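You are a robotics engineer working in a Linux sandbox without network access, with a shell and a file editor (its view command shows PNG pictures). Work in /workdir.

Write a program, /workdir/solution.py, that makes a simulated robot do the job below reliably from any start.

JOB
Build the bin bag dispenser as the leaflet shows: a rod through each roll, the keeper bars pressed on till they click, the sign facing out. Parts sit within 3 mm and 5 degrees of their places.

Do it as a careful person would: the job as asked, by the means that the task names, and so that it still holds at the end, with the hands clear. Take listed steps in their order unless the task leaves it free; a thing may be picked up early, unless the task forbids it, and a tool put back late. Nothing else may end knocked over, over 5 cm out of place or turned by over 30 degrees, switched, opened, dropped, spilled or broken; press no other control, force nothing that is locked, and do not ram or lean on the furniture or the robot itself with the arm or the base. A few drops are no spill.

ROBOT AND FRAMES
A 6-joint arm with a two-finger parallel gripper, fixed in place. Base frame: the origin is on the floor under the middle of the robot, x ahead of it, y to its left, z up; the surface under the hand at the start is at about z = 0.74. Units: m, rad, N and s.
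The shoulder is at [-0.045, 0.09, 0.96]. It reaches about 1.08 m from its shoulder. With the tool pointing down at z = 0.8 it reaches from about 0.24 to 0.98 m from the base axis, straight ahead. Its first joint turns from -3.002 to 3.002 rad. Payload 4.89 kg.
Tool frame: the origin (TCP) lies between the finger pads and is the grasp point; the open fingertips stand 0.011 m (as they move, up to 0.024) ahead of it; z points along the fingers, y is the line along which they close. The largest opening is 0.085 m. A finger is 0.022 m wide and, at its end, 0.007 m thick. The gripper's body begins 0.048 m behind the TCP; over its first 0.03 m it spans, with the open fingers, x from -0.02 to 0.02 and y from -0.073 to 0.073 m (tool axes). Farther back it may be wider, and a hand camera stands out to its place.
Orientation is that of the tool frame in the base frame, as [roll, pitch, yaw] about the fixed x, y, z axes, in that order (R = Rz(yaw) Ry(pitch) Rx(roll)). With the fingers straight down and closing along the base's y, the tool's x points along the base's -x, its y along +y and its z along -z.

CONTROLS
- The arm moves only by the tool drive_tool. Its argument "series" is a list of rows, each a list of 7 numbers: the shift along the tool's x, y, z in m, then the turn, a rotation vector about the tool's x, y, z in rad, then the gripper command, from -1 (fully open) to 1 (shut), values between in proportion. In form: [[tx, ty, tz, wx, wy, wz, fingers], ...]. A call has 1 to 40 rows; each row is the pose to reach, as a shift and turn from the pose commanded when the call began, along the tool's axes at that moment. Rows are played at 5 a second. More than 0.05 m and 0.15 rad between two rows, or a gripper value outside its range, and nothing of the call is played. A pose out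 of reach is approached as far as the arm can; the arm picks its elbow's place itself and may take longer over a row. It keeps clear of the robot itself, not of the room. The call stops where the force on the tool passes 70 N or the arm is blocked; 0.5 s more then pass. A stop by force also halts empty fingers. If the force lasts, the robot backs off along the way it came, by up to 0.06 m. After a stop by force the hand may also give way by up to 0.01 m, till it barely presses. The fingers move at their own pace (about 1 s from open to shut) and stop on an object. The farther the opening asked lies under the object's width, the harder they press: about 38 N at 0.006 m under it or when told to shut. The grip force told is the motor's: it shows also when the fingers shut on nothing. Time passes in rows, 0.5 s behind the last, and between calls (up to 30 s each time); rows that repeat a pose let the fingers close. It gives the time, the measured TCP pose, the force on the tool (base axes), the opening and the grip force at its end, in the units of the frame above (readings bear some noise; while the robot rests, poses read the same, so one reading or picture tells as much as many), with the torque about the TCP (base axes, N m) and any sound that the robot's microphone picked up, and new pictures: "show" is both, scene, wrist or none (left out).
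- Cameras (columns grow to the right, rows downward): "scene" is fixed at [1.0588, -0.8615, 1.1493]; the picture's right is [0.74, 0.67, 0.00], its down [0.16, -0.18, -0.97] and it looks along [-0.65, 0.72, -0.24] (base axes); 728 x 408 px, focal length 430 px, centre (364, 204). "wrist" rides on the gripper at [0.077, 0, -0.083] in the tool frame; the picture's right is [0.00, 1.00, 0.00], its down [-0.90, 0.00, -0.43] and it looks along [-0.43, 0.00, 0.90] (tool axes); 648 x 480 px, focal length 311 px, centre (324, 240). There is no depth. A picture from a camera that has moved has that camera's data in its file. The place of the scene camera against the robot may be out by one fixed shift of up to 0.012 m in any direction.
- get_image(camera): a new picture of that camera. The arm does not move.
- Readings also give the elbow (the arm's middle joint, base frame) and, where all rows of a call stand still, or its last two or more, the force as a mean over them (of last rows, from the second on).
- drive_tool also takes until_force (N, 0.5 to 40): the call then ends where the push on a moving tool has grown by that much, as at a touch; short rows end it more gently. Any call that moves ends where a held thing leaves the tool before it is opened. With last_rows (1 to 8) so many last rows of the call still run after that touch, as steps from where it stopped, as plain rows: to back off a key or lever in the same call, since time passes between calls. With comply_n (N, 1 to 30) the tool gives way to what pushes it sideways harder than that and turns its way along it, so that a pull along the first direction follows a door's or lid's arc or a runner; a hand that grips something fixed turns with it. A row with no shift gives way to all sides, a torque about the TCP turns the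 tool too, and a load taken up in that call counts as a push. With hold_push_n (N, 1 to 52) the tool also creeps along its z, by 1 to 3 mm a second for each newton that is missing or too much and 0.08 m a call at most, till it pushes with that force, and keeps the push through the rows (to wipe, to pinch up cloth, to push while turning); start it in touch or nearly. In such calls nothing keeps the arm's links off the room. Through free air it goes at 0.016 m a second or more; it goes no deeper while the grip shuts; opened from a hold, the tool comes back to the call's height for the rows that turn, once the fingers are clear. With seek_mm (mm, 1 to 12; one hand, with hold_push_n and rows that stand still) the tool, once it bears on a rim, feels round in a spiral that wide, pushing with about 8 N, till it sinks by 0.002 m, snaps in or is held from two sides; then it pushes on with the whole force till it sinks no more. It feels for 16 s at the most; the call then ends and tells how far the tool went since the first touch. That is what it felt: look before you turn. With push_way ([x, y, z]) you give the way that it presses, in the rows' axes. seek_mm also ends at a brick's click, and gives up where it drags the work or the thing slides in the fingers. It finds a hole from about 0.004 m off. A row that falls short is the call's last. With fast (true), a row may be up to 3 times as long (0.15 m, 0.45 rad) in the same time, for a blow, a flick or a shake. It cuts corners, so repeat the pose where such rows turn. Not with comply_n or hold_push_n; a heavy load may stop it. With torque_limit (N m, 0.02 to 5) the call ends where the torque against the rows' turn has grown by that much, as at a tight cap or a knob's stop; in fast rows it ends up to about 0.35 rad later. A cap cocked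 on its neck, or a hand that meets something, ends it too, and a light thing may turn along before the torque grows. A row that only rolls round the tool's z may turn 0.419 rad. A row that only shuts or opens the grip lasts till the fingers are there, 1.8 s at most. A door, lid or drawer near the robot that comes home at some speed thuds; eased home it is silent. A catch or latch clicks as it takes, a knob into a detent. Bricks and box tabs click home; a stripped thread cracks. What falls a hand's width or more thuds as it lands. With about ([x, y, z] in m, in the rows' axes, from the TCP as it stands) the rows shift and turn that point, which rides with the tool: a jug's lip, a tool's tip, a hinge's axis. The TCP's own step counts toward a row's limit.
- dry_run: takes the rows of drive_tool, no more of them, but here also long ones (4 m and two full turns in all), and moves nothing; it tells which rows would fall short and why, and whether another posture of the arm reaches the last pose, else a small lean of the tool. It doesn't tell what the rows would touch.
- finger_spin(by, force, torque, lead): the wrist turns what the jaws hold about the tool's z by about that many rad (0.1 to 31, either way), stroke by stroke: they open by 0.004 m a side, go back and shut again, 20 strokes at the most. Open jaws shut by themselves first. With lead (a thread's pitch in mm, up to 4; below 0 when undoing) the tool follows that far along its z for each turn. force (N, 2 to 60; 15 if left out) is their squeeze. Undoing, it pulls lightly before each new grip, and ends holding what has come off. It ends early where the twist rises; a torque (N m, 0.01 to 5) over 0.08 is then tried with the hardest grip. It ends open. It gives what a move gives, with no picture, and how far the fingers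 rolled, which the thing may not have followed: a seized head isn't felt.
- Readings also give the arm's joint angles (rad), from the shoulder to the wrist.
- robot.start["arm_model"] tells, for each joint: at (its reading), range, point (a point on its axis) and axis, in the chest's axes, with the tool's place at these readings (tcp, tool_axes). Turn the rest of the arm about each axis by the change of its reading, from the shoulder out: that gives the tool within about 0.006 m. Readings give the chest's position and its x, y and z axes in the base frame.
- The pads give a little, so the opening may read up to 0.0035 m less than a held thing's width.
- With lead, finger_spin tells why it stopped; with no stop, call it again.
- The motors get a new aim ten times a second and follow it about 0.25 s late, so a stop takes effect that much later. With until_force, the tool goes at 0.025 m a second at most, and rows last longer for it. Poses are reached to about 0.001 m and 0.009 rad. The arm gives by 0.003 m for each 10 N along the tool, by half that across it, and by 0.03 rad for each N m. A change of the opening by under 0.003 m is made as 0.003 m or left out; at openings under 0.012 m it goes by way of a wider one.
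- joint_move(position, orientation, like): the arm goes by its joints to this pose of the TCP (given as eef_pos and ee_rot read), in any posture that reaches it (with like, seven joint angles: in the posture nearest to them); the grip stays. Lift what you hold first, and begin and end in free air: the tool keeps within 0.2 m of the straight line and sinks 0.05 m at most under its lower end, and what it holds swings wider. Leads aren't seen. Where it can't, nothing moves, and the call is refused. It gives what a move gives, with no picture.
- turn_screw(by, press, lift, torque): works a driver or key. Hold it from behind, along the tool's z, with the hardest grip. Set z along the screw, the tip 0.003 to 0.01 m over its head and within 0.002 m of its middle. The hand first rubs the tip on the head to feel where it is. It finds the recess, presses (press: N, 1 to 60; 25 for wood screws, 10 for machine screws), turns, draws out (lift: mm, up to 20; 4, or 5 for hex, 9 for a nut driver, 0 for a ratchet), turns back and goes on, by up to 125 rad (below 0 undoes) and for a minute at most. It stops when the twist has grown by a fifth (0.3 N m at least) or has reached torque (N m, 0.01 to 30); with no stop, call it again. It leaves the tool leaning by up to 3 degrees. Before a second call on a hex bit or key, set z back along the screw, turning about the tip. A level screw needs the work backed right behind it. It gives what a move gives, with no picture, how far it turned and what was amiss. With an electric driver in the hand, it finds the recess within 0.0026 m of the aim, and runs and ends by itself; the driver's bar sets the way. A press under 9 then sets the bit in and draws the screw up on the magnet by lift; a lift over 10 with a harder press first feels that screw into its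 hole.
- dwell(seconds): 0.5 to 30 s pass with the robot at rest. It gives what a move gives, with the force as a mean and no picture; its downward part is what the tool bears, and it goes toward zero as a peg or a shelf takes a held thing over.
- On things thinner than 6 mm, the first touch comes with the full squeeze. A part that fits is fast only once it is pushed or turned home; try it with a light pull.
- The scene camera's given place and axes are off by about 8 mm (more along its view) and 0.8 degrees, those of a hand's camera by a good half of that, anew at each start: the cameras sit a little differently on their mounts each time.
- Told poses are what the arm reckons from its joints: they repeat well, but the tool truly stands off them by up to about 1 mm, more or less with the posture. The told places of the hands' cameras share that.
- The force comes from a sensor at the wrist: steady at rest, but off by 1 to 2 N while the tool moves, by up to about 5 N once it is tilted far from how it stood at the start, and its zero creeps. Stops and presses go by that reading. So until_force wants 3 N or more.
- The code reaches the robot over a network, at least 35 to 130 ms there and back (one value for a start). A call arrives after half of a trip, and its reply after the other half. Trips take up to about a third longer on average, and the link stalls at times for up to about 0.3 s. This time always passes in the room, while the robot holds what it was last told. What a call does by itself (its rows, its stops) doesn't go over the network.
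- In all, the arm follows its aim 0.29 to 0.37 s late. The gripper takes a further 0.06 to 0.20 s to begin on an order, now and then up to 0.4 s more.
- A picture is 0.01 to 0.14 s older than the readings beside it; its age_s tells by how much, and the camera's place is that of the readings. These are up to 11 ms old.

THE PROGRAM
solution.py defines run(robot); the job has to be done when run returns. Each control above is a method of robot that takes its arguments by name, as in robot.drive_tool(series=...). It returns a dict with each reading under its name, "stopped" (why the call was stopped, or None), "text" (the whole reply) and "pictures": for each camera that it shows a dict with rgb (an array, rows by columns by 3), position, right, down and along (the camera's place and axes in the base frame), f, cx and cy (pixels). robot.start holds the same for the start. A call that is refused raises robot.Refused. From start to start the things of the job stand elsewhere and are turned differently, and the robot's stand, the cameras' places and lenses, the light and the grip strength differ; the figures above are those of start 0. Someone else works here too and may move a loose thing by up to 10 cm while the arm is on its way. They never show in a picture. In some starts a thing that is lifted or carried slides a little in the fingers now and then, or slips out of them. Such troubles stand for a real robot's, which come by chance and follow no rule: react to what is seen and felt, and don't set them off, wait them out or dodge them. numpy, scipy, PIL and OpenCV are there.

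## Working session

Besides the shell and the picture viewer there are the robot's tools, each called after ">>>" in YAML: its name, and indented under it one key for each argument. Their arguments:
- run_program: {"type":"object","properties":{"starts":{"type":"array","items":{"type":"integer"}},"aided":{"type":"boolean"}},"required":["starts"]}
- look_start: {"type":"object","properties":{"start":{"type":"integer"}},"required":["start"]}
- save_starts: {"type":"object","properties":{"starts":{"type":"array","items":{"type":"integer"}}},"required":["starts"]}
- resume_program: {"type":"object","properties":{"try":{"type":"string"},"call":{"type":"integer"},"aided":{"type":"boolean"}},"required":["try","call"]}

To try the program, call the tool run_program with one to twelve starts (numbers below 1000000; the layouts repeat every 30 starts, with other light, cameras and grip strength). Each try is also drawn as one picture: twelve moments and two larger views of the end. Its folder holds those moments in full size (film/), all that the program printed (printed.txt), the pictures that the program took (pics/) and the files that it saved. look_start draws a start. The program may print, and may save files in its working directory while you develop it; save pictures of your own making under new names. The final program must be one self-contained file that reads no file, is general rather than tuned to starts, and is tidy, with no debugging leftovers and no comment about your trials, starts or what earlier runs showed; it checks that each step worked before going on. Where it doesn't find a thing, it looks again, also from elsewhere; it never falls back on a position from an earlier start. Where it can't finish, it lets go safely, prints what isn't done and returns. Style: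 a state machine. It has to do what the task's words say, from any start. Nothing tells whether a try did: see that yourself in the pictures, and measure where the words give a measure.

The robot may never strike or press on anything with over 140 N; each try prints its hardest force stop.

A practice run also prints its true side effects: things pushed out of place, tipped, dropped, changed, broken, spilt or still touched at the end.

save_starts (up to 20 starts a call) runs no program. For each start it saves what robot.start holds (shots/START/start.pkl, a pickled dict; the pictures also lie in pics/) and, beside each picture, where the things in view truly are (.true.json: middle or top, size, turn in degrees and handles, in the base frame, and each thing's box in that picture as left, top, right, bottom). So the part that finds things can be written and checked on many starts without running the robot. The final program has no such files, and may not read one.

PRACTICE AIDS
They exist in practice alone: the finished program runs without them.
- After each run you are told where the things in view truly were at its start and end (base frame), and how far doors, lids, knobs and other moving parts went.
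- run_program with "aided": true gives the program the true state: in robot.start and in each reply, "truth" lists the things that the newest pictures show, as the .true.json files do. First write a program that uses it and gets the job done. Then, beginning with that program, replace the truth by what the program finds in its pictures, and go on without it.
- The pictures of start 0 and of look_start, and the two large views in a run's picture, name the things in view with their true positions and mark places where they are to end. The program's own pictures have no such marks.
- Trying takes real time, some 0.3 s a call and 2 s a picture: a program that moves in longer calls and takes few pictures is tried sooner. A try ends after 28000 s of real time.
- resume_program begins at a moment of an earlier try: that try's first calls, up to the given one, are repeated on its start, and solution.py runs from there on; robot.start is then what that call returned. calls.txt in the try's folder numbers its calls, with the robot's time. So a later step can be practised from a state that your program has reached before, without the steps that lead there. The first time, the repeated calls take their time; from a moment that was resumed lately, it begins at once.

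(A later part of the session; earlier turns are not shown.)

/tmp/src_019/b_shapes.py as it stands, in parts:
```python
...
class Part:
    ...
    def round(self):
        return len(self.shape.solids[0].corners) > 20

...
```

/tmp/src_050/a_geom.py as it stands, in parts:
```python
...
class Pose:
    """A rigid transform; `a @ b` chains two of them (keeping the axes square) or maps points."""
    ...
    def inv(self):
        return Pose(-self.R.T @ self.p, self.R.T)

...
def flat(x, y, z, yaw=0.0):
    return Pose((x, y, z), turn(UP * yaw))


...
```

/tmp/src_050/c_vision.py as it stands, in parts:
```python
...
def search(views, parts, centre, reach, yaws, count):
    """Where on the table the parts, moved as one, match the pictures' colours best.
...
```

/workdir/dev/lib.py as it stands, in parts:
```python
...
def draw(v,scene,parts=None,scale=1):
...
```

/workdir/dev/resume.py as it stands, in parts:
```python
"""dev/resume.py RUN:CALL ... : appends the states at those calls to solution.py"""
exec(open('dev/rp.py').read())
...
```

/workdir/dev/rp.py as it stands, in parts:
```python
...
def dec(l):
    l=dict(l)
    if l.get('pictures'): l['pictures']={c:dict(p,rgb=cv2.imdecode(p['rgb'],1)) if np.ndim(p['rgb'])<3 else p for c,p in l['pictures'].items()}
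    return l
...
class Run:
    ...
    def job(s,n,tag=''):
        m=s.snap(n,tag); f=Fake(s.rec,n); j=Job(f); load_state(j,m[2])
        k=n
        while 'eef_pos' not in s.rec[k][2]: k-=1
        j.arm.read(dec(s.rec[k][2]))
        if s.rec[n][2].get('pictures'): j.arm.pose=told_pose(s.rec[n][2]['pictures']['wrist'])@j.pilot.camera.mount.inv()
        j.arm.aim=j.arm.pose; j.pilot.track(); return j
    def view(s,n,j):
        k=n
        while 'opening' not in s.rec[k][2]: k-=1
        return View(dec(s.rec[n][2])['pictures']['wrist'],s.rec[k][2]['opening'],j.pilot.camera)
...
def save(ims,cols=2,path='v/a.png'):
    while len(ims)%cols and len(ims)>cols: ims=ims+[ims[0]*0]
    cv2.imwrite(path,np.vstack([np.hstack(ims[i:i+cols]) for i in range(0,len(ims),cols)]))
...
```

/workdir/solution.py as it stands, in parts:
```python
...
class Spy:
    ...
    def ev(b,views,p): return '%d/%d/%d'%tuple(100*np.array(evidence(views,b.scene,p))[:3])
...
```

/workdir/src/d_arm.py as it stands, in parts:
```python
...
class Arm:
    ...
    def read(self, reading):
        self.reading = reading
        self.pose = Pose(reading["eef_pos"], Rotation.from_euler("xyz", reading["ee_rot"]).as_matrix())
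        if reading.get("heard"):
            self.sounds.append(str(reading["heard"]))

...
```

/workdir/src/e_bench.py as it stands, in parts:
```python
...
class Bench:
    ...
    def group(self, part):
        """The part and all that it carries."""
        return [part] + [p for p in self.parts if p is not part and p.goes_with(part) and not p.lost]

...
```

```bash
cd /workdir; dev/lg 54_268 24 120 | cut -c1-150; grep LATE runs/054_start26[78]/log.txt
```

```text
  seen#26 plate rack True 75/67/90 err [-0.7, 0.3, 0.1] tilt 0
  seen#26 side plate True 86/100/90 err [-0.6, 0.2, 0.1] tilt 0
  one#28 plate rack True [0.84, 0.72, 0.87] err [-0.5, 0.7, 0.1] tilt 0
    .29 t=83.4 8r 7 [0.6297, 0.2633, 0.8443] F[-0.5, 0.3, 0.5] o=0.0215
    .30 t=85.8 8r 7 [0.6296, 0.2633, 0.8147] F[-0.1, 0.0, 0.3] o=0.0215
  load#34 side plate 98/77/83 [-36.2, -0.1, 35.7] pitch 0.0 slope -0.2 err [-0.1, 0.3, 0.3] tilt 0
  load#36 side plate 96/69/89 [-36.1, -0.2, 35.6] pitch 0.2 slope -0.2 err [-0.2, 0.1, 0.5] tilt 0
  one#36 base True [0.95, 0.95, 0.96] err [-0.7, -0.1, 0.1] tilt 0
  load#38 side plate 73/69/92 [-36.1, -0.2, 35.7] pitch 0.2 slope 0.0 err [-0.6, 0.3, -0.3] tilt 0
  one#38 base True [0.99, 0.97, 0.95] err [-0.6, -0.2, 0.1] tilt 0
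    .40 t=102.0 14r 14 [0.6111, 0.373, 0.8167] F[-0.1, 0.2, 1.8] o=0.0059 TOUCH 13
  load#41 side plate 67/65/94 [-36.2, -0.1, 35.7] pitch 0.2 slope -0.0 err [-0.4, 1.0, 0.2] tilt 0
== PLATE 44 t 108.7 cpu 45
  seen#46 base True 100/75/96 err [-0.4, -0.6, 0.1] tilt 0
  seen#46 side plate True 86/100/98 err [-0.4, 0.2, 0.1] tilt 0
  seen#46 side plate True 86/100/99 err [-0.4, 0.2, -0.3] tilt 0
  seated True [95. -0.  8.] err [-0.3, 0.0, 0.1] tilt 0
== PLATE 46 t 112.8 cpu 46
  seen#48 plate rack True 96/90/93 err [-0.7, 0.8, 0.1] tilt 0
  seen#48 side plate True 96/100/89 err [-0.7, 0.4, 0.1] tilt 0
!! LATE#48 plate rack side plate [64. -8. -0.]
    .52 t=123.9 8r 7 [0.6989, 0.2868, 0.8442] F[-0.3, -0.1, 0.3] o=0.0221
    .53 t=126.3 8r 7 [0.6995, 0.2869, 0.8142] F[-0.4, -0.1, 0.5] o=0.0221
  load#57 side plate 72/50/84 [-43.3, -0.2, 34.7] pitch 0.4 slope -0.4 err [-0.0, 71.2, 1.8] tilt 0
  load#59 side plate 85/45/89 [-42.6, -0.3, 34.4] pitch 0.8 slope -0.3 err [-0.0, 70.6, 2.0] tilt 1
  one#59 base True [0.91, 0.74, 0.98] err [-0.4, 0.1, 0.1] tilt 0
  load#61 side plate 58/50/91 [-44.2, -0.2, 35.1] pitch -0.0 slope 1.0 err [-0.1, 71.6, 0.8] tilt 1
  one#61 base True [0.95, 0.6, 0.97] err [-0.2, -0.1, 0.1] tilt 0
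    .63 t=151.9 14r 14 [0.4867, 0.5165, 0.8243] F[0.5, -0.4, 2.5] o=0.0059 TOUCH 10
  load#64 side plate 43/45/87 [-47.6, -0.6, 32.6] pitch -1.6 slope 1.4 err [0.3, 76.7, -3.4] tilt 7
  load#67 side plate 60/39/90 [-41.1, -0.0, 39.0] pitch 7.5 slope -9.1 err [-0.5, 70.9, 1.8] tilt 8
  one#67 base True [0.98, 0.76, 0.97] err [-0.2, 0.1, 0.1] tilt 0
    .69 t=164.0 14r 14 [0.4853, 0.5155, 0.8227] F[0.7, 0.1, 0.3] o=0.0059 TOUCH 10
  load#70 side plate 33/43/88 [-42.9, -0.4, 40.9] pitch 10.6 slope -3.0 err [-0.3, 75.0, -1.0] tilt 7
  load#73 side plate 37/37/83 [-52.7, -1.0, 27.7] pitch -3.8 slope 14.5 err [1.1, 82.5, -7.4] tilt 4
  one#73 base True [0.89, 0.7, 0.97] err [-0.2, 0.2, 0.1] tilt 0
    .75 t=176.6 14r 14 [0.4807, 0.5114, 0.8227] F[-0.2, 1.2, 2.1] o=0.0059 TOUCH 9
  load#76 side plate 54/54/90 [-52.8, -1.0, 30.4] pitch -5.5 slope 2.2 err [1.0, 81.3, -7.7] tilt 8
  load#79 side plate 51/50/88 [-53.1, -0.7, 30.5] pitch -5.7 slope 0.3 err [0.3, 81.9, -8.7] tilt 10
  one#79 base True [0.98, 0.36, 0.97] err [-0.0, -0.1, 0.1] tilt 0
    .81 t=187.9 14r 14 [0.4808, 0.5134, 0.8224] F[0.9, -2.4, 1.0] o=0.0059 TOUCH 11
  load#82 side plate 45/45/90 [-59.6, -0.7, 18.4] pitch -19.6 slope 14.2 err [-0.0, 87.2, -18.3] tilt 8
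  load#85 side plate 43/43/81 [-59.9, -1.1, 2.2] pitch -32.7 slope 13.0 err [0.7, 89.3, -23.9] tilt 22
  one#85 base True [0.98, 0.79, 0.95] err [-0.3, 0.1, 0.1] tilt 0
    .87 t=200.5 14r 14 [0.4837, 0.5147, 0.8165] F[1.7, -0.2, 3.3] o=0.0059 TOUCH 14
  load#88 side plate 55/42/78 [-48.9, -0.8, -18.4] pitch -55.8 slope 23.0 err [0.7, 88.7, -25.9] tilt 8
  load#91 side plate 71/37/74 [-47.5, -0.6, -19.7] pitch -56.9 slope 1.3 err [0.3, 88.5, -26.3] tilt 31
  one#91 base True [1.0, 0.68, 0.91] err [-0.1, 0.6, 0.1] tilt 0
    .93 t=214.1 14r 14 [0.4865, 0.5167, 0.8085] F[3.2, -0.6, 5.4] o=0.0059 TOUCH 14
  load#94 side plate 83/37/71 [-47.1, -0.4, -19.6] pitch -57.8 slope 0.8 err [0.0, 88.7, -16.2] tilt 8
== PLATE 97 t 220.9 cpu 82
  seen#99 base True 100/77/95 err [-0.6, -0.0, 0.1] tilt 0
  seen#99 side plate False 15/8/65 err [-0.7, 87.5, -13.9] tilt 8
  seen#99 side plate False 13/10/65 err [-0.8, 87.5, -13.9] tilt 8
  seen#101 base True 100/57/95 err [-0.8, -0.4, 0.1] tilt 0
  seen#101 side plate False 10/22/75 err [-1.4, 87.1, -13.9] tilt 8
  seen#101 side plate False 10/22/75 err [-1.4, 87.1, -13.9] tilt 8
!! the side plate is not where it was
== SEEK 101 t 228.8 cpu 84
  fallen#109 side plate True base [0.45  0.488 0.781] [ 0.01 -0.    1.  ] err [-0.5, 0.8, -13.9] tilt 8
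== PLATE 109 t 251.3 cpu 91
  seen#111 base True 100/76/96 err [-0.7, -0.0, 0.1] tilt 0
  seen#111 side plate False 22/55/87 err [0.2, 1.0, -13.9] tilt 8
  seen#111 side plate False 25/56/87 err [0.2, 1.0, -13.9] tilt 8
  seen#113 base True 100/79/94 err [-0.8, 0.0, 0.1] tilt 0
  seen#113 side plate False 17/30/88 err [-0.8, 0.3, -13.9] tilt 8
  seen#113 side plate False 16/30/88 err [-0.8, 0.2, -13.9] tilt 8
!! the side plate is not where it was
== SEEK 113 t 268.9 cpu 93
  fallen#121 side plate True base [0.451 0.488 0.781] [0. 0. 1.] err [0.1, 1.0, -13.9] tilt 8
== PLATE 121 t 292.7 cpu 100
runs/054_start267/log.txt:== PLATE 24 t 43.5 cpu 41
runs/054_start267/log.txt:== PLATE 44 t 107.3 cpu 44
runs/054_start267/log.txt:== PLATE 46 t 111.4 cpu 45
runs/054_start267/log.txt:== PLATE 66 t 146.6 cpu 47
runs/054_start267/log.txt:!! LATE#385 keeper bar keeper bar [ 66. -35.  -0.]
runs/054_start267/log.txt:!! LATE#860 keeper bar keeper bar [-67. -51.  -0.]
runs/054_start267/log.txt:!! LATE#881 keeper bar keeper bar [-81. -10.  -0.]
runs/054_start268/log.txt:== PLATE 24 t 42.5 cpu 39
runs/054_start268/log.txt:== PLATE 44 t 108.7 cpu 45
runs/054_start268/log.txt:== PLATE 46 t 112.8 cpu 46
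runs/054_start268/log.txt:!! LATE#48 plate rack side plate [64. -8. -0.]
runs/054_start268/log.txt:== PLATE 97 t 220.9 cpu 82
runs/054_start268/log.txt:== PLATE 109 t 251.3 cpu 91
runs/054_start268/log.txt:== PLATE 121 t 292.7 cpu 100
runs/054_start268/log.txt:== PLATE 133 t 334.8 cpu 109
runs/054_start268/log.txt:== PLATE 145 t 375.4 cpu 118
runs/054_start268/log.txt:== PLATE 157 t 416.0 cpu 127
runs/054_start268/log.txt:== PLATE 169 t 456.8 cpu 136
runs/054_start268/log.txt:== PLATE 181 t 497.2 cpu 146
runs/054_start268/log.txt:== PLATE 193 t 538.0 cpu 155
runs/054_start268/log.txt:== PLATE 205 t 578.8 cpu 165
runs/054_start268/log.txt:== PLATE 217 t 620.0 cpu 175
runs/054_start268/log.txt:== PLATE 229 t 661.5 cpu 184
```

```bash
cd /workdir; n=$(grep -m1 "== KEEPER" runs/054_start267/log.txt | awk '{print $3}'); dev/lg 54_267 $n $((n+135)) | cut -c1-140; grep -E "^(==|!!)" runs/054_start267/log.txt | awk '{print substr($0,1,70)}' | tail -32
```

```text
  seen#383 base True 63/78/85 err [0.7, 0.5, 0.3] tilt 0
  seen#385 keeper bar True 100/100/90 err [0.5, 0.3, 0.6] tilt 0
!! LATE#385 keeper bar keeper bar [ 66. -35.  -0.]
    .389 t=895.5 8r 7 [0.7386, 0.0933, 0.8] F[-0.2, 0.2, -0.3] o=0.0317
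    .390 t=898.0 8r 7 [0.7381, 0.0929, 0.7737] F[0.7, 0.5, 1.0] o=0.0317 TOUCH 8
!! the fingers met something on the way down to the keeper bar
== KEEPER 392 t 901.0 cpu 182
  seen#394 base True 65/84/86 err [0.8, 0.4, 0.3] tilt 0
  gone ['keeper bar']
!! no longer in its place: keeper bar
== SEEK 396 t 913.4 cpu 184
  find#404 keeper bar True 94/90/84 [0.737 0.14  0.749]
  fallen#404 keeper bar True table [0.737 0.14  0.749] [0. 0. 1.] err [1.1, 0.2, 0.6] tilt 0
== KEEPER 404 t 933.2 cpu 191
  seen#406 base True 65/80/84 err [0.7, 0.5, 0.3] tilt 0
  seen#408 keeper bar True 100/100/90 err [0.9, 0.1, 0.6] tilt 0
  one#410 keeper bar True [1.0, 1.0, 0.87] err [0.8, 0.8, 0.6] tilt 0
    .411 t=959.1 8r 7 [0.7631, 0.1637, 0.7995] F[-0.3, 0.7, -0.3] o=0.032
    .412 t=961.5 8r 7 [0.7637, 0.1632, 0.7702] F[0.1, 0.7, -0.3] o=0.032
  load#416 keeper bar 100/100/82 [-35.4, 0.2, 23.6] pitch -0.1 slope 0.3 err [1.6, 0.6, -1.4] tilt 0
  load#418 keeper bar 100/100/91 [-35.3, 0.3, 24.0] pitch 0.1 slope -0.4 err [-0.2, -0.4, -2.6] tilt 1
  one#418 base True [0.51, 0.66, 0.91] err [0.6, 0.5, 0.3] tilt 0
  load#420 keeper bar 100/100/94 [-35.3, 0.1, 23.9] pitch 0.1 slope 0.4 err [-0.4, -0.0, -2.1] tilt 1
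  one#420 base True [0.53, 0.49, 0.91] err [2.3, 0.3, 0.3] tilt 0
    .422 t=981.2 13r 30 [0.3537, 0.4324, 0.8443] F[0.0, 0.4, 1.1] o=0.016 TOUCH 9
  load#423 keeper bar 100/100/96 [-35.3, 0.2, 24.1] pitch 0.2 slope -0.2 err [-0.5, 0.0, -1.4] tilt 0
  load#426 keeper bar 100/100/94 [-35.3, 0.2, 23.8] pitch 0.2 slope -0.2 err [0.1, -0.4, -1.7] tilt 0
  one#426 base True [0.47, 0.35, 0.9] err [3.2, 0.5, 0.3] tilt 0
    .428 t=989.8 13r 30 [0.3529, 0.4326, 0.8443] F[0.2, 0.4, 0.9] o=0.016 TOUCH 9
  load#429 keeper bar 100/100/93 [-35.3, 0.1, 23.9] pitch 0.2 slope -0.1 err [-0.8, -0.2, -1.6] tilt 1
  load#432 keeper bar 100/100/94 [-35.3, 0.1, 23.7] pitch 0.2 slope -0.1 err [-0.2, 0.3, -1.8] tilt 1
  one#432 base True [0.44, 0.38, 0.9] err [3.8, 0.5, 0.3] tilt 0
    .434 t=998.5 13r 30 [0.3539, 0.4316, 0.8442] F[-0.5, 0.8, 0.9] o=0.016 TOUCH 9
  load#435 keeper bar 100/100/95 [-35.3, 0.1, 23.5] pitch 0.1 slope 0.1 err [-0.4, 0.3, -1.2] tilt 1
  load#438 keeper bar 100/100/94 [-35.3, 0.1, 23.6] pitch 0.2 slope -0.1 err [0.4, -0.1, -1.9] tilt 1
  one#438 base True [0.41, 0.27, 0.89] err [4.0, 0.5, 0.3] tilt 0
    .440 t=1007.0 13r 30 [0.3509, 0.4356, 0.8443] F[-0.2, 0.7, 1.2] o=0.016 TOUCH 9
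  load#441 keeper bar 100/100/93 [-35.3, 0.2, 24.0] pitch 0.2 slope 0.0 err [-0.6, -0.4, -1.6] tilt 1
  load#444 keeper bar 100/100/95 [-35.3, 0.2, 23.7] pitch 0.2 slope 0.1 err [-0.7, -0.4, -1.3] tilt 0
  one#444 base True [0.38, 0.25, 0.89] err [4.3, 0.4, 0.3] tilt 0
    .446 t=1015.6 13r 30 [0.3541, 0.436, 0.8442] F[0.0, 0.6, 1.0] o=0.016 TOUCH 10
  load#447 keeper bar 100/100/94 [-35.2, 0.2, 23.8] pitch 0.3 slope 0.2 err [-0.1, -0.6, -1.1] tilt 1
  load#450 keeper bar 100/100/94 [-35.2, 0.1, 23.6] pitch 0.2 slope 0.1 err [0.4, -0.2, -1.5] tilt 1
  one#450 base False [0.42, 0.19, 0.88] err [4.3, 0.4, 0.3] tilt 0
  seen#452 base True 63/80/79 err [0.7, 0.5, 0.3] tilt 0
  load#454 keeper bar 100/100/95 [-35.3, 0.1, 23.7] pitch 0.2 slope 0.1 err [-0.3, 0.2, -1.8] tilt 1
  one#454 base True [0.53, 0.42, 0.9] err [2.3, 0.1, 0.3] tilt 0
    .456 t=1033.3 13r 30 [0.3526, 0.431, 0.8441] F[-0.5, 0.8, 1.0] o=0.016 TOUCH 9
  load#457 keeper bar 100/100/95 [-35.3, 0.2, 23.8] pitch 0.2 slope 0.3 err [-0.3, 0.1, -1.3] tilt 1
!! the keeper bar does not go home
== KEEPER 461 t 1038.1 cpu 207
  load#463 keeper bar 100/100/92 [-35.3, 0.2, 23.8] pitch 0.3 slope -0.1 err [-0.3, 0.1, -1.3] tilt 1
  one#463 base True [0.52, 0.68, 0.91] err [0.4, 0.5, 0.3] tilt 0
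  load#465 keeper bar 100/100/95 [-35.3, 0.1, 23.8] pitch 0.1 slope 0.1 err [-0.5, -0.1, -1.1] tilt 1
  one#465 base True [0.56, 0.47, 0.91] err [2.1, -0.1, 0.3] tilt 0
    .467 t=1048.2 13r 30 [0.3538, 0.4318, 0.8443] F[-0.2, 0.6, 0.8] o=0.016 TOUCH 9
  load#468 keeper bar 100/100/94 [-35.3, 0.2, 23.8] pitch 0.3 slope 0.0 err [0.0, -0.0, -1.2] tilt 1
  load#471 keeper bar 100/100/94 [-35.3, 0.2, 23.7] pitch 0.2 slope -0.0 err [-0.2, -0.5, -2.0] tilt 1
  one#471 base True [0.51, 0.38, 0.91] err [2.9, 0.1, 0.3] tilt 0
    .473 t=1057.1 13r 30 [0.3535, 0.4326, 0.8444] F[-0.9, 0.7, 1.7] o=0.016 TOUCH 9
  load#474 keeper bar 100/100/95 [-35.3, 0.2, 23.7] pitch 0.3 slope 0.2 err [0.0, -0.1, -1.2] tilt 1
  load#477 keeper bar 100/100/93 [-35.3, 0.2, 23.7] pitch 0.3 slope -0.1 err [-0.1, 0.4, -1.2] tilt 1
  one#477 base True [0.45, 0.34, 0.9] err [3.4, 0.1, 0.3] tilt 0
    .479 t=1065.6 13r 30 [0.3543, 0.4319, 0.844] F[-0.2, 0.5, 1.1] o=0.016 TOUCH 9
  load#480 keeper bar 100/100/95 [-35.3, 0.1, 23.6] pitch 0.1 slope 0.1 err [0.4, -0.3, -1.3] tilt 1
  load#483 keeper bar 100/100/94 [-35.3, 0.2, 23.6] pitch 0.2 slope -0.1 err [0.4, -0.4, -1.9] tilt 1
  one#483 base True [0.44, 0.24, 0.89] err [4.0, 0.2, 0.3] tilt 0
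    .485 t=1074.2 13r 30 [0.3511, 0.4356, 0.8442] F[-0.3, -0.1, 0.5] o=0.016 TOUCH 9
  load#486 keeper bar 100/100/95 [-35.3, 0.2, 23.9] pitch 0.3 slope 0.1 err [-0.5, -0.1, -1.3] tilt 1
  load#489 keeper bar 100/100/95 [-35.3, 0.2, 23.6] pitch 0.2 slope -0.1 err [0.3, -0.3, -1.7] tilt 1
  one#489 base True [0.44, 0.24, 0.89] err [4.4, 0.3, 0.3] tilt 0
    .491 t=1082.6 13r 30 [0.3539, 0.4361, 0.8442] F[-0.3, 0.5, 0.2] o=0.016 TOUCH 10
  load#492 keeper bar 100/100/94 [-35.3, 0.2, 23.8] pitch 0.3 slope 0.1 err [-0.2, -0.7, -1.4] tilt 1
  load#495 keeper bar 100/100/94 [-35.3, 0.2, 23.6] pitch 0.2 slope 0.2 err [-0.1, -0.1, -1.5] tilt 1
  one#495 base False [0.42, 0.21, 0.89] err [4.4, 0.3, 0.3] tilt 0
  seen#497 base True 65/89/80 err [0.6, 0.6, 0.3] tilt 0
  load#499 keeper bar 100/100/94 [-35.4, 0.1, 23.7] pitch 0.2 slope -0.0 err [-0.7, 0.1, -1.8] tilt 1
  one#499 base True [0.53, 0.39, 0.9] err [2.3, -0.1, 0.3] tilt 0
    .501 t=1099.6 13r 30 [0.3524, 0.4307, 0.8442] F[-0.3, 0.1, 0.2] o=0.016 TOUCH 10
  load#502 keeper bar 100/100/95 [-35.3, 0.1, 23.8] pitch 0.2 slope 0.2 err [0.1, -0.3, -1.4] tilt 1
!! the keeper bar does not go home
    .507 t=1115.7 16r 4 [0.7632, 0.1636, 0.7758] F[0.1, 0.5, -0.7] o=0.016
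    .508 t=1118.0 12r 3 [0.7634, 0.1636, 0.7704] F[0.0, 0.5, 0.4] o=0.016 TOUCH 9
== SEEK 511 t 1122.4 cpu 222
!! the fingers met something on the way down to the keeper bar
== KEEPER 392 t 901.0 cpu 182
!! no longer in its place: keeper bar
== SEEK 396 t 913.4 cpu 184
== KEEPER 404 t 933.2 cpu 191
!! the keeper bar does not go home
== KEEPER 461 t 1038.1 cpu 207
!! the keeper bar does not go home
== SEEK 511 t 1122.4 cpu 222
== KEEPER 519 t 1142.2 cpu 227
!! the keeper bar does not go home
== KEEPER 572 t 1235.9 cpu 239
!! the keeper bar does not go home
== SEEK 622 t 1320.7 cpu 254
== KEEPER 630 t 1340.6 cpu 261
!! the keeper bar does not go home
== KEEPER 687 t 1446.0 cpu 278
!! the keeper bar does not go home
== SEEK 737 t 1530.9 cpu 293
== KEEPER 745 t 1550.7 cpu 299
!! the keeper bar does not go home
== KEEPER 798 t 1644.8 cpu 310
!! the keeper bar does not go home
== SEEK 848 t 1729.4 cpu 325
== KEEPER 856 t 1749.2 cpu 331
!! LATE#860 keeper bar keeper bar [-67. -51.  -0.]
!! the fingers did not shut on the keeper bar
== SEEK 869 t 1784.2 cpu 333
== KEEPER 877 t 1804.1 cpu 339
!! LATE#881 keeper bar keeper bar [-81. -10.  -0.]
!! the fingers met something on the way down to the keeper bar
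== KEEPER 888 t 1835.9 cpu 340
```

```bash
cd /workdir; cat > /tmp/t5.py <<'E'
exec(open('dev/rp.py').read().split("if __name__")[0])
r=Run('54_267')
a=r.job(418,'one'); 
ims=[draw(r.view(418,a),a.bench.scene,scale=1)]
j=r.job(420,'load'); ims.append(draw(r.view(420,j),j.bench.scene,scale=1))
j=r.job(438,'one'); ims.append(draw(r.view(438,j),j.bench.scene,scale=1))
ims.append(cv2.cvtColor(dec(r.rec[420][2])['pictures']['wrist']['rgb'],cv2.COLOR_RGB2BGR))
save(ims)
ts=r.rec[418][2]['truth']; b=next(t for t in ts if t['name']=='dispenser base'); F=flat(*b['centre'][:2],0,math.radians(b['yaw']))@Pose((0,0.01,0))
for t in ts: print(t['name'],(F.inv()@np.array(t['centre'])*1000).round(1),t['yaw'],t['tilt'])
j=r.job(418,'load')
for p in j.bench.group(j.bench.base): print(p.name,(F.inv()@p.centre*1000).round(1))
E
python /tmp/t5.py
```

```text
dispenser base [ -0. -10. 752.] 133.0 0
side plate [ 9.52e+01 -3.00e-01  7.81e+02] -47.0 0
side plate [-9.45e+01  1.00e-01  7.81e+02] 133.0 0
rod [ 1.10e+00 -1.00e-01  7.96e+02] -137.0 90
black bag roll [ 1.00e-01 -7.30e+01  7.92e+02] 43.0 90
rod [-7.00e-01  7.13e+01  7.96e+02] 43.0 90
green bag roll [ 4.00e-01 -8.00e-01  7.92e+02] 42.0 90
rod [  1.5 -72.9 796. ] -137.0 90
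blue bag roll [ -0.   72.1 792. ] 43.0 90
colour sign [-260.6   15.6  764. ] -153.0 0
keeper bar [ 95.9  -1.  924. ] 132.0 1
keeper bar [-343.5  101.1  748. ] -45.0 0
rod rest [223.6   9.8 751. ] 51.0 0
dispenser leaflet [  12.9 -258.6  873. ] -45.0 0
plate rack [-217.     3.6  750. ] -63.0 0
base [ 7.000e-01 -9.500e+00  7.523e+02]
blue roll [6.000e-01 7.330e+01 7.918e+02]
green roll [1.800e+00 2.000e-01 7.918e+02]
black roll [  1.  -71.3 791.8]
side plate [9.570e+01 2.000e-01 7.813e+02]
side plate [-94.3   0.8 781.3]
rod [7.000e-01 5.000e-01 7.963e+02]
rod [  0.9  72.5 796.3]
rod [ 5.000e-01 -7.150e+01  7.963e+02]
```

View /workdir/v/a.png

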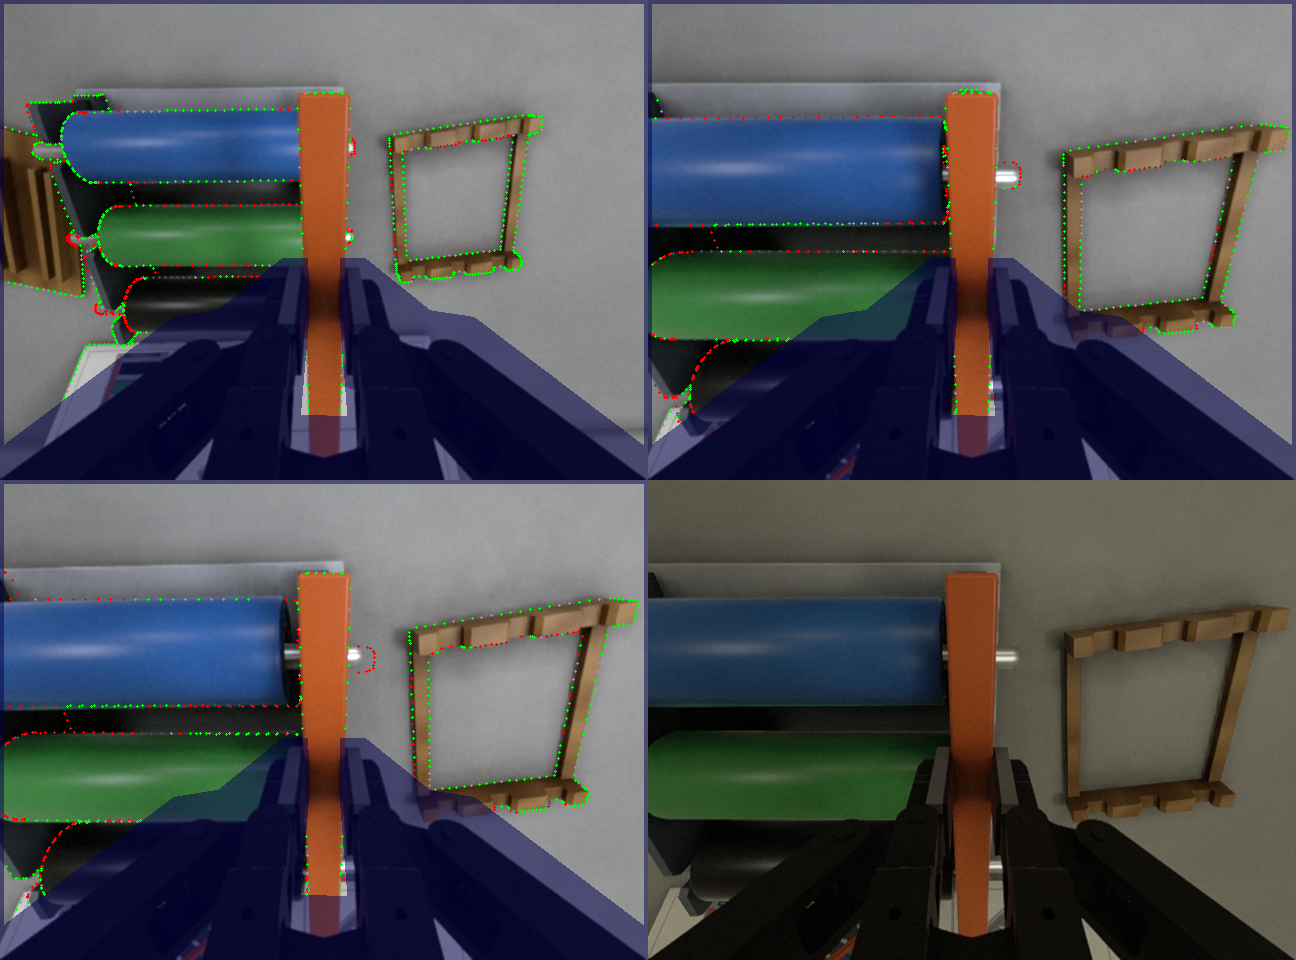

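```bash
cd /workdir; cat > /tmp/t6.py <<'E'
import re,glob,numpy as np,collections
rows=collections.defaultdict(list); fails=collections.Counter()
for f in sorted(glob.glob('runs/0[3-5]*/log.txt')):
    if 'RESUME={' in open(f.replace('log.txt','solution.py')).read()[-20000:]: pass
    L=open(f).read().split('\n'); prev=None
    for i,l in enumerate(L):
        m=re.match(r'  load#(\d+) (keeper bar|side plate|sign|\w+ roll) ',l)
        if not m or i+3>=len(L): continue
        o=re.match(r'  one#(\d+) base (\w+) \[(.*?)\] err \[(.*?)\]',L[i+1]); m2=re.match(r'  load#(\d+) '+m[2],L[i+2]); o2=re.match(r'  one#(\d+) base (\w+) \[(.*?)\] err \[(.*?)\]',L[i+3])
        if o and m2 and o2 and o[2]=='True':
            e=eval(o[4]); e2=eval(o2[4]); ev=eval(o2[3])
            nxt=next((x for x in L[i+4:i+7] if 'TOUCH' in x),'')
            rows[m[2].split()[-1]].append((e[0],e[1],e2[0],e2[1],ev[0],ev[1],'snap' in nxt,f[5:17],o2[1]))
for k,v in rows.items():
    a=np.array([x[:7] for x in v],float)
    print(k,len(a),'rms high x,y',np.sqrt((a[:,:2]**2).mean(0)).round(2),'low',np.sqrt((a[:,2:4]**2).mean(0)).round(2),'max high',np.abs(a[:,:2]).max(0),'low',np.abs(a[:,2:4]).max(0),'|dx| pct',np.percentile(np.abs(a[:,2]-a[:,0]),[50,90,97,100]).round(1),'|dy|',np.percentile(np.abs(a[:,3]-a[:,1]),[50,90,97,100]).round(1),'snap',a[:,6].mean().round(3))
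for x in rows['bar']:
    if (not x[6] or abs(x[2]-x[0])>1.2) and x[7]!='054_start267': print(x)
E
python /tmp/t6.py
```

```text
(no output)
```

```bash
cd /workdir; ls runs | head -3; ls runs/*/log.txt | wc -l; grep -m4 -E "load#|one#" runs/053_start265/log.txt; python - <<'E'
import re
l='  load#418 keeper bar 100/100/91 [-35.3, 0.3, 24.0] pitch 0.1 slope -0.4 err [-0.2, -0.4, -2.6] tilt 1'
print(re.match(r'  load#(\d+) (keeper bar|side plate|sign|\w+ roll) ',l))
import glob; print(len(glob.glob('runs/0[3-5]*/log.txt')))
E
cat /tmp/t6.py | head -3; python /tmp/t6.py; echo rc $?
```

```text
003_start0
004_start0
005_start0
166
  one#28 plate rack True [0.93, 0.85, 0.88] err [-0.6, 0.3, 1.1] tilt 0
  load#34 side plate 100/91/89 [-35.4, 0.1, 35.6] pitch 0.0 slope -0.0 err [0.0, 0.3, 1.2] tilt 0
  load#36 side plate 100/86/94 [-35.4, 0.1, 35.6] pitch 0.0 slope 0.2 err [0.2, 0.1, 0.5] tilt 0
  one#36 base False [0.28, 0.1, 0.41] err [-12.6, 68.8, 1.1] tilt 0
<re.Match object; span=(0, 22), match='  load#418 keeper bar '>
72
import re,glob,numpy as np,collections
rows=collections.defaultdict(list); fails=collections.Counter()
for f in sorted(glob.glob('runs/0[3-5]*/log.txt')):
rc 0
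```

```bash
cd /workdir; sed -i "s|L=open(f).read().split('\\\\n'); prev=None|L=[x for x in open(f).read().split('\\\\n') if not x.startswith('    .') or 'TOUCH' in x]|; s|runs/0\[3-5\]\*|runs/0[2-5]*|" /tmp/t6.py; python /tmp/t6.py
```

```text
plate 243 rms high x,y [0.68 2.94] low [0.58 2.88] max high [ 5.2 17.1] low [ 1.6 16.9] |dx| pct [0.2 0.4 0.6 6.4] |dy| [0.2 0.4 1.1 6.6] snap 0.0
bar 162 rms high x,y [0.68 0.74] low [0.86 0.72] max high [2. 2.] low [2.3 2.5] |dx| pct [0.3 1.  1.7 2. ] |dy| [0.2 0.5 0.6 1.1] snap 0.0
sign 84 rms high x,y [0.65 0.75] low [1.   0.83] max high [1.9 2.3] low [2.4 2.7] |dx| pct [0.6 1.2 1.8 2.3] |dy| [0.2 0.6 0.9 1.1] snap 0.0
roll 250 rms high x,y [0.61 0.77] low [0.66 0.79] max high [2.  2.3] low [2.  2.8] |dx| pct [0.2 0.7 0.9 1.7] |dy| [0.2 0.7 1.2 1.5] snap 0.0
(0.1, 0.3, 0.2, 0.3, 0.8, 0.89, False, '021_start2/l', '138')
(0.4, -0.3, 0.4, -0.1, 1.0, 0.66, False, '021_start2/l', '159')
(0.3, -0.5, 0.6, -0.6, 0.68, 0.81, False, '022_start15/', '337')
(0.0, -0.4, -0.5, -0.5, 0.7, 0.76, False, '022_start15/', '360')
(1.0, 0.5, 1.5, 0.7, 0.72, 0.78, False, '022_start16/', '336')
(1.1, 0.6, 1.5, 0.8, 0.55, 0.62, False, '022_start16/', '357')
(0.2, 0.1, 1.1, 0.1, 0.53, 0.69, False, '022_start17/', '450')
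(-0.1, -0.3, -0.5, -0.0, 0.53, 0.68, False, '022_start17/', '471')
(0.3, -0.1, 0.1, -0.1, 0.74, 0.88, False, '022_start8/l', '343')
(0.0, -0.0, 0.8, 0.3, 0.72, 0.54, False, '022_start8/l', '364')
(-0.8, -1.2, -1.4, -1.7, 0.39, 0.3, False, '022_start9/l', '357')
(-0.6, -0.2, -1.1, -0.3, 0.51, 0.52, False, '022_start9/l', '378')
(0.6, -0.5, 1.1, -0.4, 0.63, 0.74, False, '024_start12/', '382')
(0.3, -0.5, 0.4, -0.3, 0.59, 0.69, False, '024_start12/', '403')
(0.1, -0.5, -0.1, -0.4, 0.8, 0.86, False, '024_start15/', '361')
(-0.2, -0.7, -0.3, -0.7, 0.75, 0.66, False, '024_start15/', '382')
(1.1, 0.4, 1.1, 0.2, 0.68, 0.79, False, '024_start16/', '336')
(1.1, 0.5, 1.0, 0.4, 0.55, 0.68, False, '024_start16/', '357')
(0.5, -0.1, -0.0, -0.1, 0.7, 0.75, False, '024_start8/l', '417')
(0.3, 0.1, -0.1, 0.2, 0.67, 0.67, False, '024_start8/l', '438')
(-0.2, -0.5, 0.4, 0.1, 0.41, 0.52, False, '024_start9/l', '318')
(0.3, 0.4, 0.2, 0.8, 0.48, 0.64, False, '024_start9/l', '339')
(0.0, 1.6, 1.8, 1.9, 0.58, 0.53, False, '025_start13/', '488')
(0.0, 1.7, 0.3, 1.3, 0.64, 0.41, False, '025_start13/', '517')
(0.3, 1.2, -0.2, 1.9, 0.52, 0.48, False, '025_start13/', '538')
(1.1, 0.6, 1.5, 0.7, 0.62, 0.81, False, '025_start16/', '329')
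(1.3, 0.8, 1.0, 0.5, 0.63, 0.63, False, '025_start16/', '350')
(0.6, -0.1, 1.4, -0.6, 0.64, 0.78, False, '025_start18/', '367')
(0.0, 0.1, 0.0, -0.2, 0.65, 0.75, False, '025_start18/', '388')
(-0.1, -0.2, -0.1, -0.4, 0.66, 0.89, False, '025_start19/', '339')
(-0.2, -0.3, -0.4, -0.2, 0.73, 0.57, False, '025_start19/', '360')
(0.3, -0.6, 0.6, -1.1, 0.47, 0.42, False, '025_start21/', '344')
(-0.2, -0.6, -1.0, -1.2, 0.48, 0.3, False, '025_start21/', '385')
(0.1, -0.0, 0.5, -0.1, 0.76, 0.79, False, '026_start1/l', '374')
(-0.3, 0.3, -1.2, 0.4, 0.61, 0.59, False, '026_start1/l', '395')
(-0.1, 0.5, 0.7, 0.6, 0.32, 0.37, False, '026_start10/', '317')
(0.0, 1.2, -0.4, 1.2, 0.51, 0.65, False, '026_start10/', '338')
(0.0, -0.1, -0.1, 0.3, 0.54, 0.51, False, '026_start2/l', '321')
(-0.1, -0.2, 0.4, 0.1, 0.52, 0.72, False, '026_start2/l', '342')
(-0.3, 0.5, -0.4, 0.3, 0.58, 0.77, False, '026_start3/l', '315')
(-0.6, 0.9, -0.3, 0.5, 0.73, 0.73, False, '026_start3/l', '336')
(-0.5, 1.7, -0.3, 1.4, 0.66, 0.92, False, '026_start4/l', '349')
(-0.7, 1.2, -0.6, 1.0, 0.56, 0.71, False, '026_start4/l', '370')
(0.4, -1.4, 1.1, -1.3, 0.54, 0.44, False, '026_start5/l', '378')
(0.4, -1.1, -0.2, -1.2, 0.68, 0.62, False, '026_start5/l', '399')
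(-0.6, -1.1, -0.2, -0.7, 0.63, 0.48, False, '027_start0/l', '337')
(-0.9, -1.0, -1.0, -1.1, 0.64, 0.22, False, '027_start0/l', '358')
(0.4, -0.5, 1.1, -0.4, 0.54, 0.71, False, '027_start12/', '322')
(0.1, -0.5, -0.4, -0.8, 0.6, 0.67, False, '027_start12/', '343')
(-0.3, -0.1, 0.1, -0.2, 0.77, 0.4, False, '027_start26/', '345')
(-0.1, 0.8, 0.1, 0.8, 0.7, 0.66, False, '027_start26/', '366')
(1.6, 0.6, 1.4, 0.2, 0.74, 0.91, False, '027_start29/', '340')
(1.5, 0.5, 1.2, 0.7, 0.63, 0.69, False, '027_start29/', '381')
(0.5, 0.8, 1.1, 0.7, 0.73, 0.75, False, '027_start6/l', '315')
(0.3, 0.6, 0.2, 0.7, 0.76, 0.75, False, '027_start6/l', '336')
(0.4, 1.7, 0.5, 1.3, 0.59, 0.69, False, '028_start20/', '407')
(1.6, 1.1, 1.9, 0.8, 0.46, 0.69, False, '028_start20/', '428')
(-0.2, -0.1, -0.4, -0.3, 0.67, 0.93, False, '028_start22/', '405')
(0.6, -0.1, 1.0, -0.5, 0.84, 0.71, False, '028_start22/', '426')
(-0.6, 0.6, -0.5, 0.6, 0.62, 0.82, False, '028_start23/', '374')
(0.8, 0.6, 1.1, 0.8, 0.62, 0.85, False, '028_start23/', '395')
(-0.2, -0.8, 0.7, -0.9, 0.71, 0.43, False, '028_start24/', '394')
(1.2, -1.3, 1.4, -1.1, 0.79, 0.37, False, '028_start24/', '415')
(0.3, 0.4, 0.6, 0.1, 0.79, 0.45, False, '028_start25/', '368')
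(0.5, 0.2, 0.1, -0.1, 0.58, 0.8, False, '028_start25/', '389')
(-0.5, -0.5, -0.3, -0.8, 0.56, 0.47, False, '028_start27/', '373')
(1.0, -0.7, 1.2, -1.1, 0.66, 0.84, False, '028_start27/', '394')
(-0.5, -0.6, -0.6, -0.7, 0.62, 0.86, False, '028_start28/', '357')
(0.4, -0.8, -0.2, -1.0, 0.6, 0.54, False, '028_start28/', '378')
(-0.8, -0.0, 0.4, -0.4, 0.43, 0.56, False, '028_start7/l', '357')
(0.1, -0.7, -0.3, -0.9, 0.52, 0.36, False, '028_start7/l', '378')
(0.4, -1.3, -0.1, -0.9, 0.91, 0.94, False, '031_start5/l', '81')
(0.3, -0.9, 0.1, -1.2, 0.94, 0.94, False, '031_start5/l', '146')
(0.3, -1.4, 0.3, -2.5, 0.92, 0.88, False, '032_start5/l', '45')
(0.2, -1.3, 0.0, -0.8, 0.96, 0.98, False, '032_start5/l', '86')
(0.2, -1.6, -0.3, -1.1, 0.93, 0.88, False, '032_start5/l', '151')
(0.3, -1.4, 0.0, -0.9, 0.82, 0.88, False, '032_start5/l', '192')
(0.2, -1.1, 0.1, -0.7, 0.94, 0.92, False, '032_start5/l', '276')
(-0.3, -0.1, -0.8, -0.1, 1.0, 0.96, False, '033_start19/', '179')
(0.2, -0.1, 0.4, 0.0, 0.99, 0.54, False, '033_start19/', '200')
(-0.9, 0.6, -0.7, 0.6, 0.56, 0.47, False, '034_start135', '370')
(1.0, 0.9, 0.5, 0.8, 0.68, 0.68, False, '034_start135', '391')
(0.1, 0.3, -0.4, 0.1, 0.7, 0.9, False, '034_start136', '363')
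(0.3, 0.4, 0.5, 0.1, 0.58, 0.59, False, '034_start136', '384')
(0.5, -0.2, 0.8, -0.3, 0.76, 0.76, False, '034_start137', '421')
(1.5, -0.2, 1.9, -0.3, 0.61, 0.85, False, '034_start137', '442')
(-0.4, -0.2, 0.7, -0.5, 0.51, 0.38, False, '034_start138', '378')
(1.3, 0.7, 0.9, 0.5, 0.44, 0.62, False, '034_start138', '399')
(-0.4, 1.0, -0.0, 0.8, 0.56, 0.85, False, '034_start139', '388')
(0.8, 1.0, 0.8, 0.4, 0.6, 0.82, False, '034_start139', '409')
(-1.3, -0.5, 0.2, -0.5, 0.54, 0.35, False, '034_start141', '390')
(0.0, 0.0, -0.3, -0.6, 0.59, 0.4, False, '034_start141', '411')
(0.0, 1.2, -0.0, 1.0, 0.7, 0.76, False, '035_start123', '395')
(0.3, 1.5, 0.4, 1.2, 0.66, 0.77, False, '035_start123', '416')
(-1.0, 0.4, 0.6, 0.3, 0.44, 0.56, False, '035_start125', '363')
(-0.5, 0.5, -0.3, 0.3, 0.61, 0.64, False, '035_start125', '384')
(-0.9, -0.0, -0.3, -0.5, 0.6, 0.44, False, '035_start128', '387')
(0.5, 1.0, -0.0, 1.0, 0.57, 0.54, False, '035_start128', '408')
(-0.3, 0.7, 0.4, 0.8, 0.46, 0.4, False, '035_start129', '357')
(1.0, 2.0, 1.1, 1.1, 0.53, 0.57, False, '035_start129', '378')
(-0.1, -0.7, 0.1, -0.4, 0.55, 0.78, False, '035_start131', '379')
(1.1, -0.8, 0.9, -0.8, 0.69, 0.74, False, '035_start131', '400')
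(0.3, -0.3, 0.3, -0.8, 0.67, 0.45, False, '035_start134', '369')
(1.5, -0.7, -0.1, -1.0, 0.65, 0.23, False, '035_start134', '391')
(-0.3, -0.3, 0.5, -0.8, 0.63, 0.51, False, '035_start147', '368')
(-0.3, -0.1, 0.1, 0.0, 0.68, 0.7, False, '035_start147', '389')
(-0.0, 0.1, -0.2, 0.4, 0.93, 0.97, False, '037_start23/', '120')
(0.8, 0.5, 1.1, 0.6, 0.93, 0.69, False, '037_start23/', '141')
(0.4, -0.1, 0.1, -0.1, 1.0, 1.0, False, '037_start25/', '141')
(-0.1, 0.2, 0.3, 0.2, 1.0, 0.97, False, '037_start25/', '184')
(0.4, -0.2, 0.4, -0.3, 1.0, 0.94, False, '038_start22/', '299')
(0.9, -0.2, 0.6, -0.1, 0.95, 0.9, False, '038_start22/', '320')
(0.3, -0.7, 0.2, -0.8, 1.0, 0.96, False, '042_start22/', '48')
(0.6, 0.1, 0.8, -0.1, 1.0, 0.79, False, '042_start22/', '69')
(-0.9, 0.1, -0.5, -0.1, 0.91, 1.0, False, '043_start26/', '124')
(-0.5, 0.5, -0.1, 0.1, 0.98, 0.84, False, '043_start26/', '161')
(1.1, 1.5, 0.6, 1.2, 0.98, 0.84, False, '044_start20/', '234')
(1.0, 1.3, 1.2, 1.1, 1.0, 0.75, False, '044_start20/', '255')
(0.5, -0.2, 0.0, -0.3, 0.92, 0.75, False, '045_start24/', '84')
(0.5, -0.2, 0.9, -0.8, 1.0, 0.61, False, '045_start24/', '128')
(-1.1, -0.6, -0.5, -0.1, 0.7, 0.87, False, '049_start213', '562')
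(-0.5, 0.1, -0.6, 0.1, 0.66, 0.73, False, '049_start213', '583')
(-0.2, 1.1, 0.1, 0.4, 0.56, 0.78, False, '049_start216', '482')
(1.3, 1.5, 1.2, 0.8, 0.55, 0.66, False, '049_start216', '503')
(-0.5, -0.5, -0.8, -0.5, 0.58, 0.82, False, '049_start227', '594')
(0.1, -0.0, 0.2, -0.5, 0.53, 0.75, False, '049_start227', '615')
(-0.9, 0.2, 0.1, -0.4, 0.7, 0.44, False, '049_start231', '625')
(0.5, -0.1, 0.5, -0.1, 0.66, 0.02, False, '049_start231', '646')
(-1.3, -0.3, -1.4, -0.4, 0.61, 0.87, False, '049_start239', '459')
(-0.3, -0.1, -0.2, -0.2, 0.68, 0.64, False, '049_start239', '480')
(-0.5, 1.2, -0.6, 0.8, 0.65, 0.92, False, '052_start256', '696')
(0.4, 1.1, 0.0, 0.7, 0.7, 0.58, False, '052_start256', '717')
(-0.9, -0.7, -0.7, -0.2, 0.72, 0.76, False, '052_start257', '468')
(0.0, -0.2, 0.1, -0.5, 0.55, 0.64, False, '052_start257', '489')
(-0.9, 0.6, 0.7, 0.6, 0.48, 0.22, False, '052_start258', '456')
(1.2, 1.7, 0.4, 1.5, 0.58, 0.5, False, '052_start258', '477')
(0.1, -0.2, 0.4, -0.6, 0.66, 0.78, False, '052_start259', '435')
(1.2, -0.2, 1.1, -0.3, 0.57, 0.84, False, '052_start259', '456')
(-1.7, -0.1, -0.8, -0.4, 0.66, 0.37, False, '052_start261', '579')
(-0.6, -0.2, -0.6, -0.2, 0.67, 0.09, False, '052_start261', '622')
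(-0.1, 0.6, 0.2, 0.6, 0.59, 0.8, False, '053_start260', '548')
(0.7, 0.7, 0.7, 0.5, 0.54, 0.68, False, '053_start260', '569')
(0.7, 0.2, 1.2, -0.2, 0.67, 0.38, False, '053_start262', '485')
(2.0, 0.1, 2.3, 0.7, 0.64, 0.53, False, '053_start262', '522')
(0.1, 0.2, -0.1, 0.3, 0.59, 0.8, False, '053_start263', '467')
(0.8, 0.7, 1.0, 0.3, 0.64, 0.6, False, '053_start263', '508')
(0.2, -0.1, 0.2, -0.5, 0.6, 0.47, False, '053_start265', '453')
(1.7, -0.5, 1.7, -0.5, 0.49, 0.21, False, '053_start265', '474')
(-1.0, -0.5, 0.7, -0.6, 0.63, 0.32, False, '054_start266', '452')
(0.2, -0.3, 0.5, -0.3, 0.54, 0.62, False, '054_start266', '473')
(-0.4, 0.0, -0.2, -0.1, 0.65, 0.79, False, '054_start269', '422')
(0.6, 0.2, 0.6, -0.3, 0.67, 0.88, False, '054_start269', '443')
(-0.1, 1.4, -0.1, 1.2, 0.65, 0.41, False, '054_start270', '416')
(0.3, 1.4, 0.3, 1.4, 0.67, 0.22, False, '054_start270', '460')
```

```bash
cd /workdir; cat > /tmp/t7.py <<'E'
import re,glob
n=0
for f in sorted(glob.glob('runs/0[2-5]*/log.txt')):
    if '054_start267' in f: continue
    L=open(f).read().split('\n'); seq=[]
    for l in L:
        if l.startswith(('==','!!')):
            if any(x.startswith('P') for x in seq):
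                n+=1
                if sum(x.startswith('P') for x in seq)>1 or seq[-1]!='Psnap': print(f[5:17],' '.join(seq))
            seq=[]; kind=l
        elif kind.startswith('== KEEPER'):
            if m:=re.match(r'  (one|seen)#\d+ base (\w)\w+ .*err \[(.*?), (.*?),',l): seq.append(f'{m[1][0]}{m[2]}({m[3]},{m[4]})')
            elif re.match(r'    \.\d+ t=\S+ \d+r 3[05] ',l): seq.append('Psnap' if 'snap' in l else 'P%s'%re.search(r', (0\.\d+)\] F',l)[1])
print(n)
E
python /tmp/t7.py | cut -c1-260
```

```text
025_start13/ sT(0.3,1.8) oT(0.0,1.6) oT(1.8,1.9) P0.8439 oT(2.2,1.8) P0.8436 oT(1.7,1.8) P0.8438 oT(2.1,2.0) P0.8437
028_start24/ sT(0.5,-0.5) oT(1.2,-1.3) oT(1.4,-1.1) P0.8446 oT(1.1,-1.0) Psnap
031_start5/l oT(0.4,-1.3) oT(-0.1,-0.9) P0.8495 oT(0.2,-1.1) P0.8493 oT(0.1,-0.9) P0.8485 oT(0.1,-1.2) P0.846
031_start5/l oT(0.3,-0.9) oT(0.1,-1.2) P0.8509
032_start5/l sT(0.3,-1.2) oT(0.3,-1.4) oT(0.3,-2.5) P0.8446 oT(0.2,-1.9) P0.8442 oT(0.5,-3.1) P0.8436 oT(0.4,-2.9) P0.8431 oT(0.3,-2.4) P0.8424 oT(0.7,-2.9) P0.8422
032_start5/l oT(0.2,-1.3) oT(0.0,-0.8) P0.8415 oT(0.0,-0.8) P0.841 oT(0.0,-1.0) P0.8406 oT(-0.0,-0.9) P0.8401 oT(0.0,-0.6) P0.8398 oT(0.1,-1.0) P0.839
032_start5/l sT(0.2,-1.0) oT(0.2,-1.6) oT(-0.3,-1.1) P0.8431 oT(-0.1,-0.9) P0.8424 oT(0.1,-0.9) P0.8423 oT(-0.1,-0.7) P0.8418 oT(-0.1,-0.9) P0.8416 oT(0.0,-0.7) P0.8407
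032_start5/l oT(0.3,-1.4) oT(0.0,-0.9) P0.8401 oT(-0.2,-0.5) P0.8401 oT(-0.0,-0.7) P0.8392 oT(0.1,-0.6) P0.8389 oT(-0.1,-0.5) P0.8386 oT(0.0,-0.3) P0.8376
032_start5/l oT(0.2,-1.1) oT(0.1,-0.7) P0.8465 oT(-0.1,-0.9) P0.8465 oT(0.2,-0.6) P0.8461 oT(-0.2,-0.5) P0.8459 oT(0.1,-0.5) P0.8457 oT(0.1,-0.6) P0.8453
154
```

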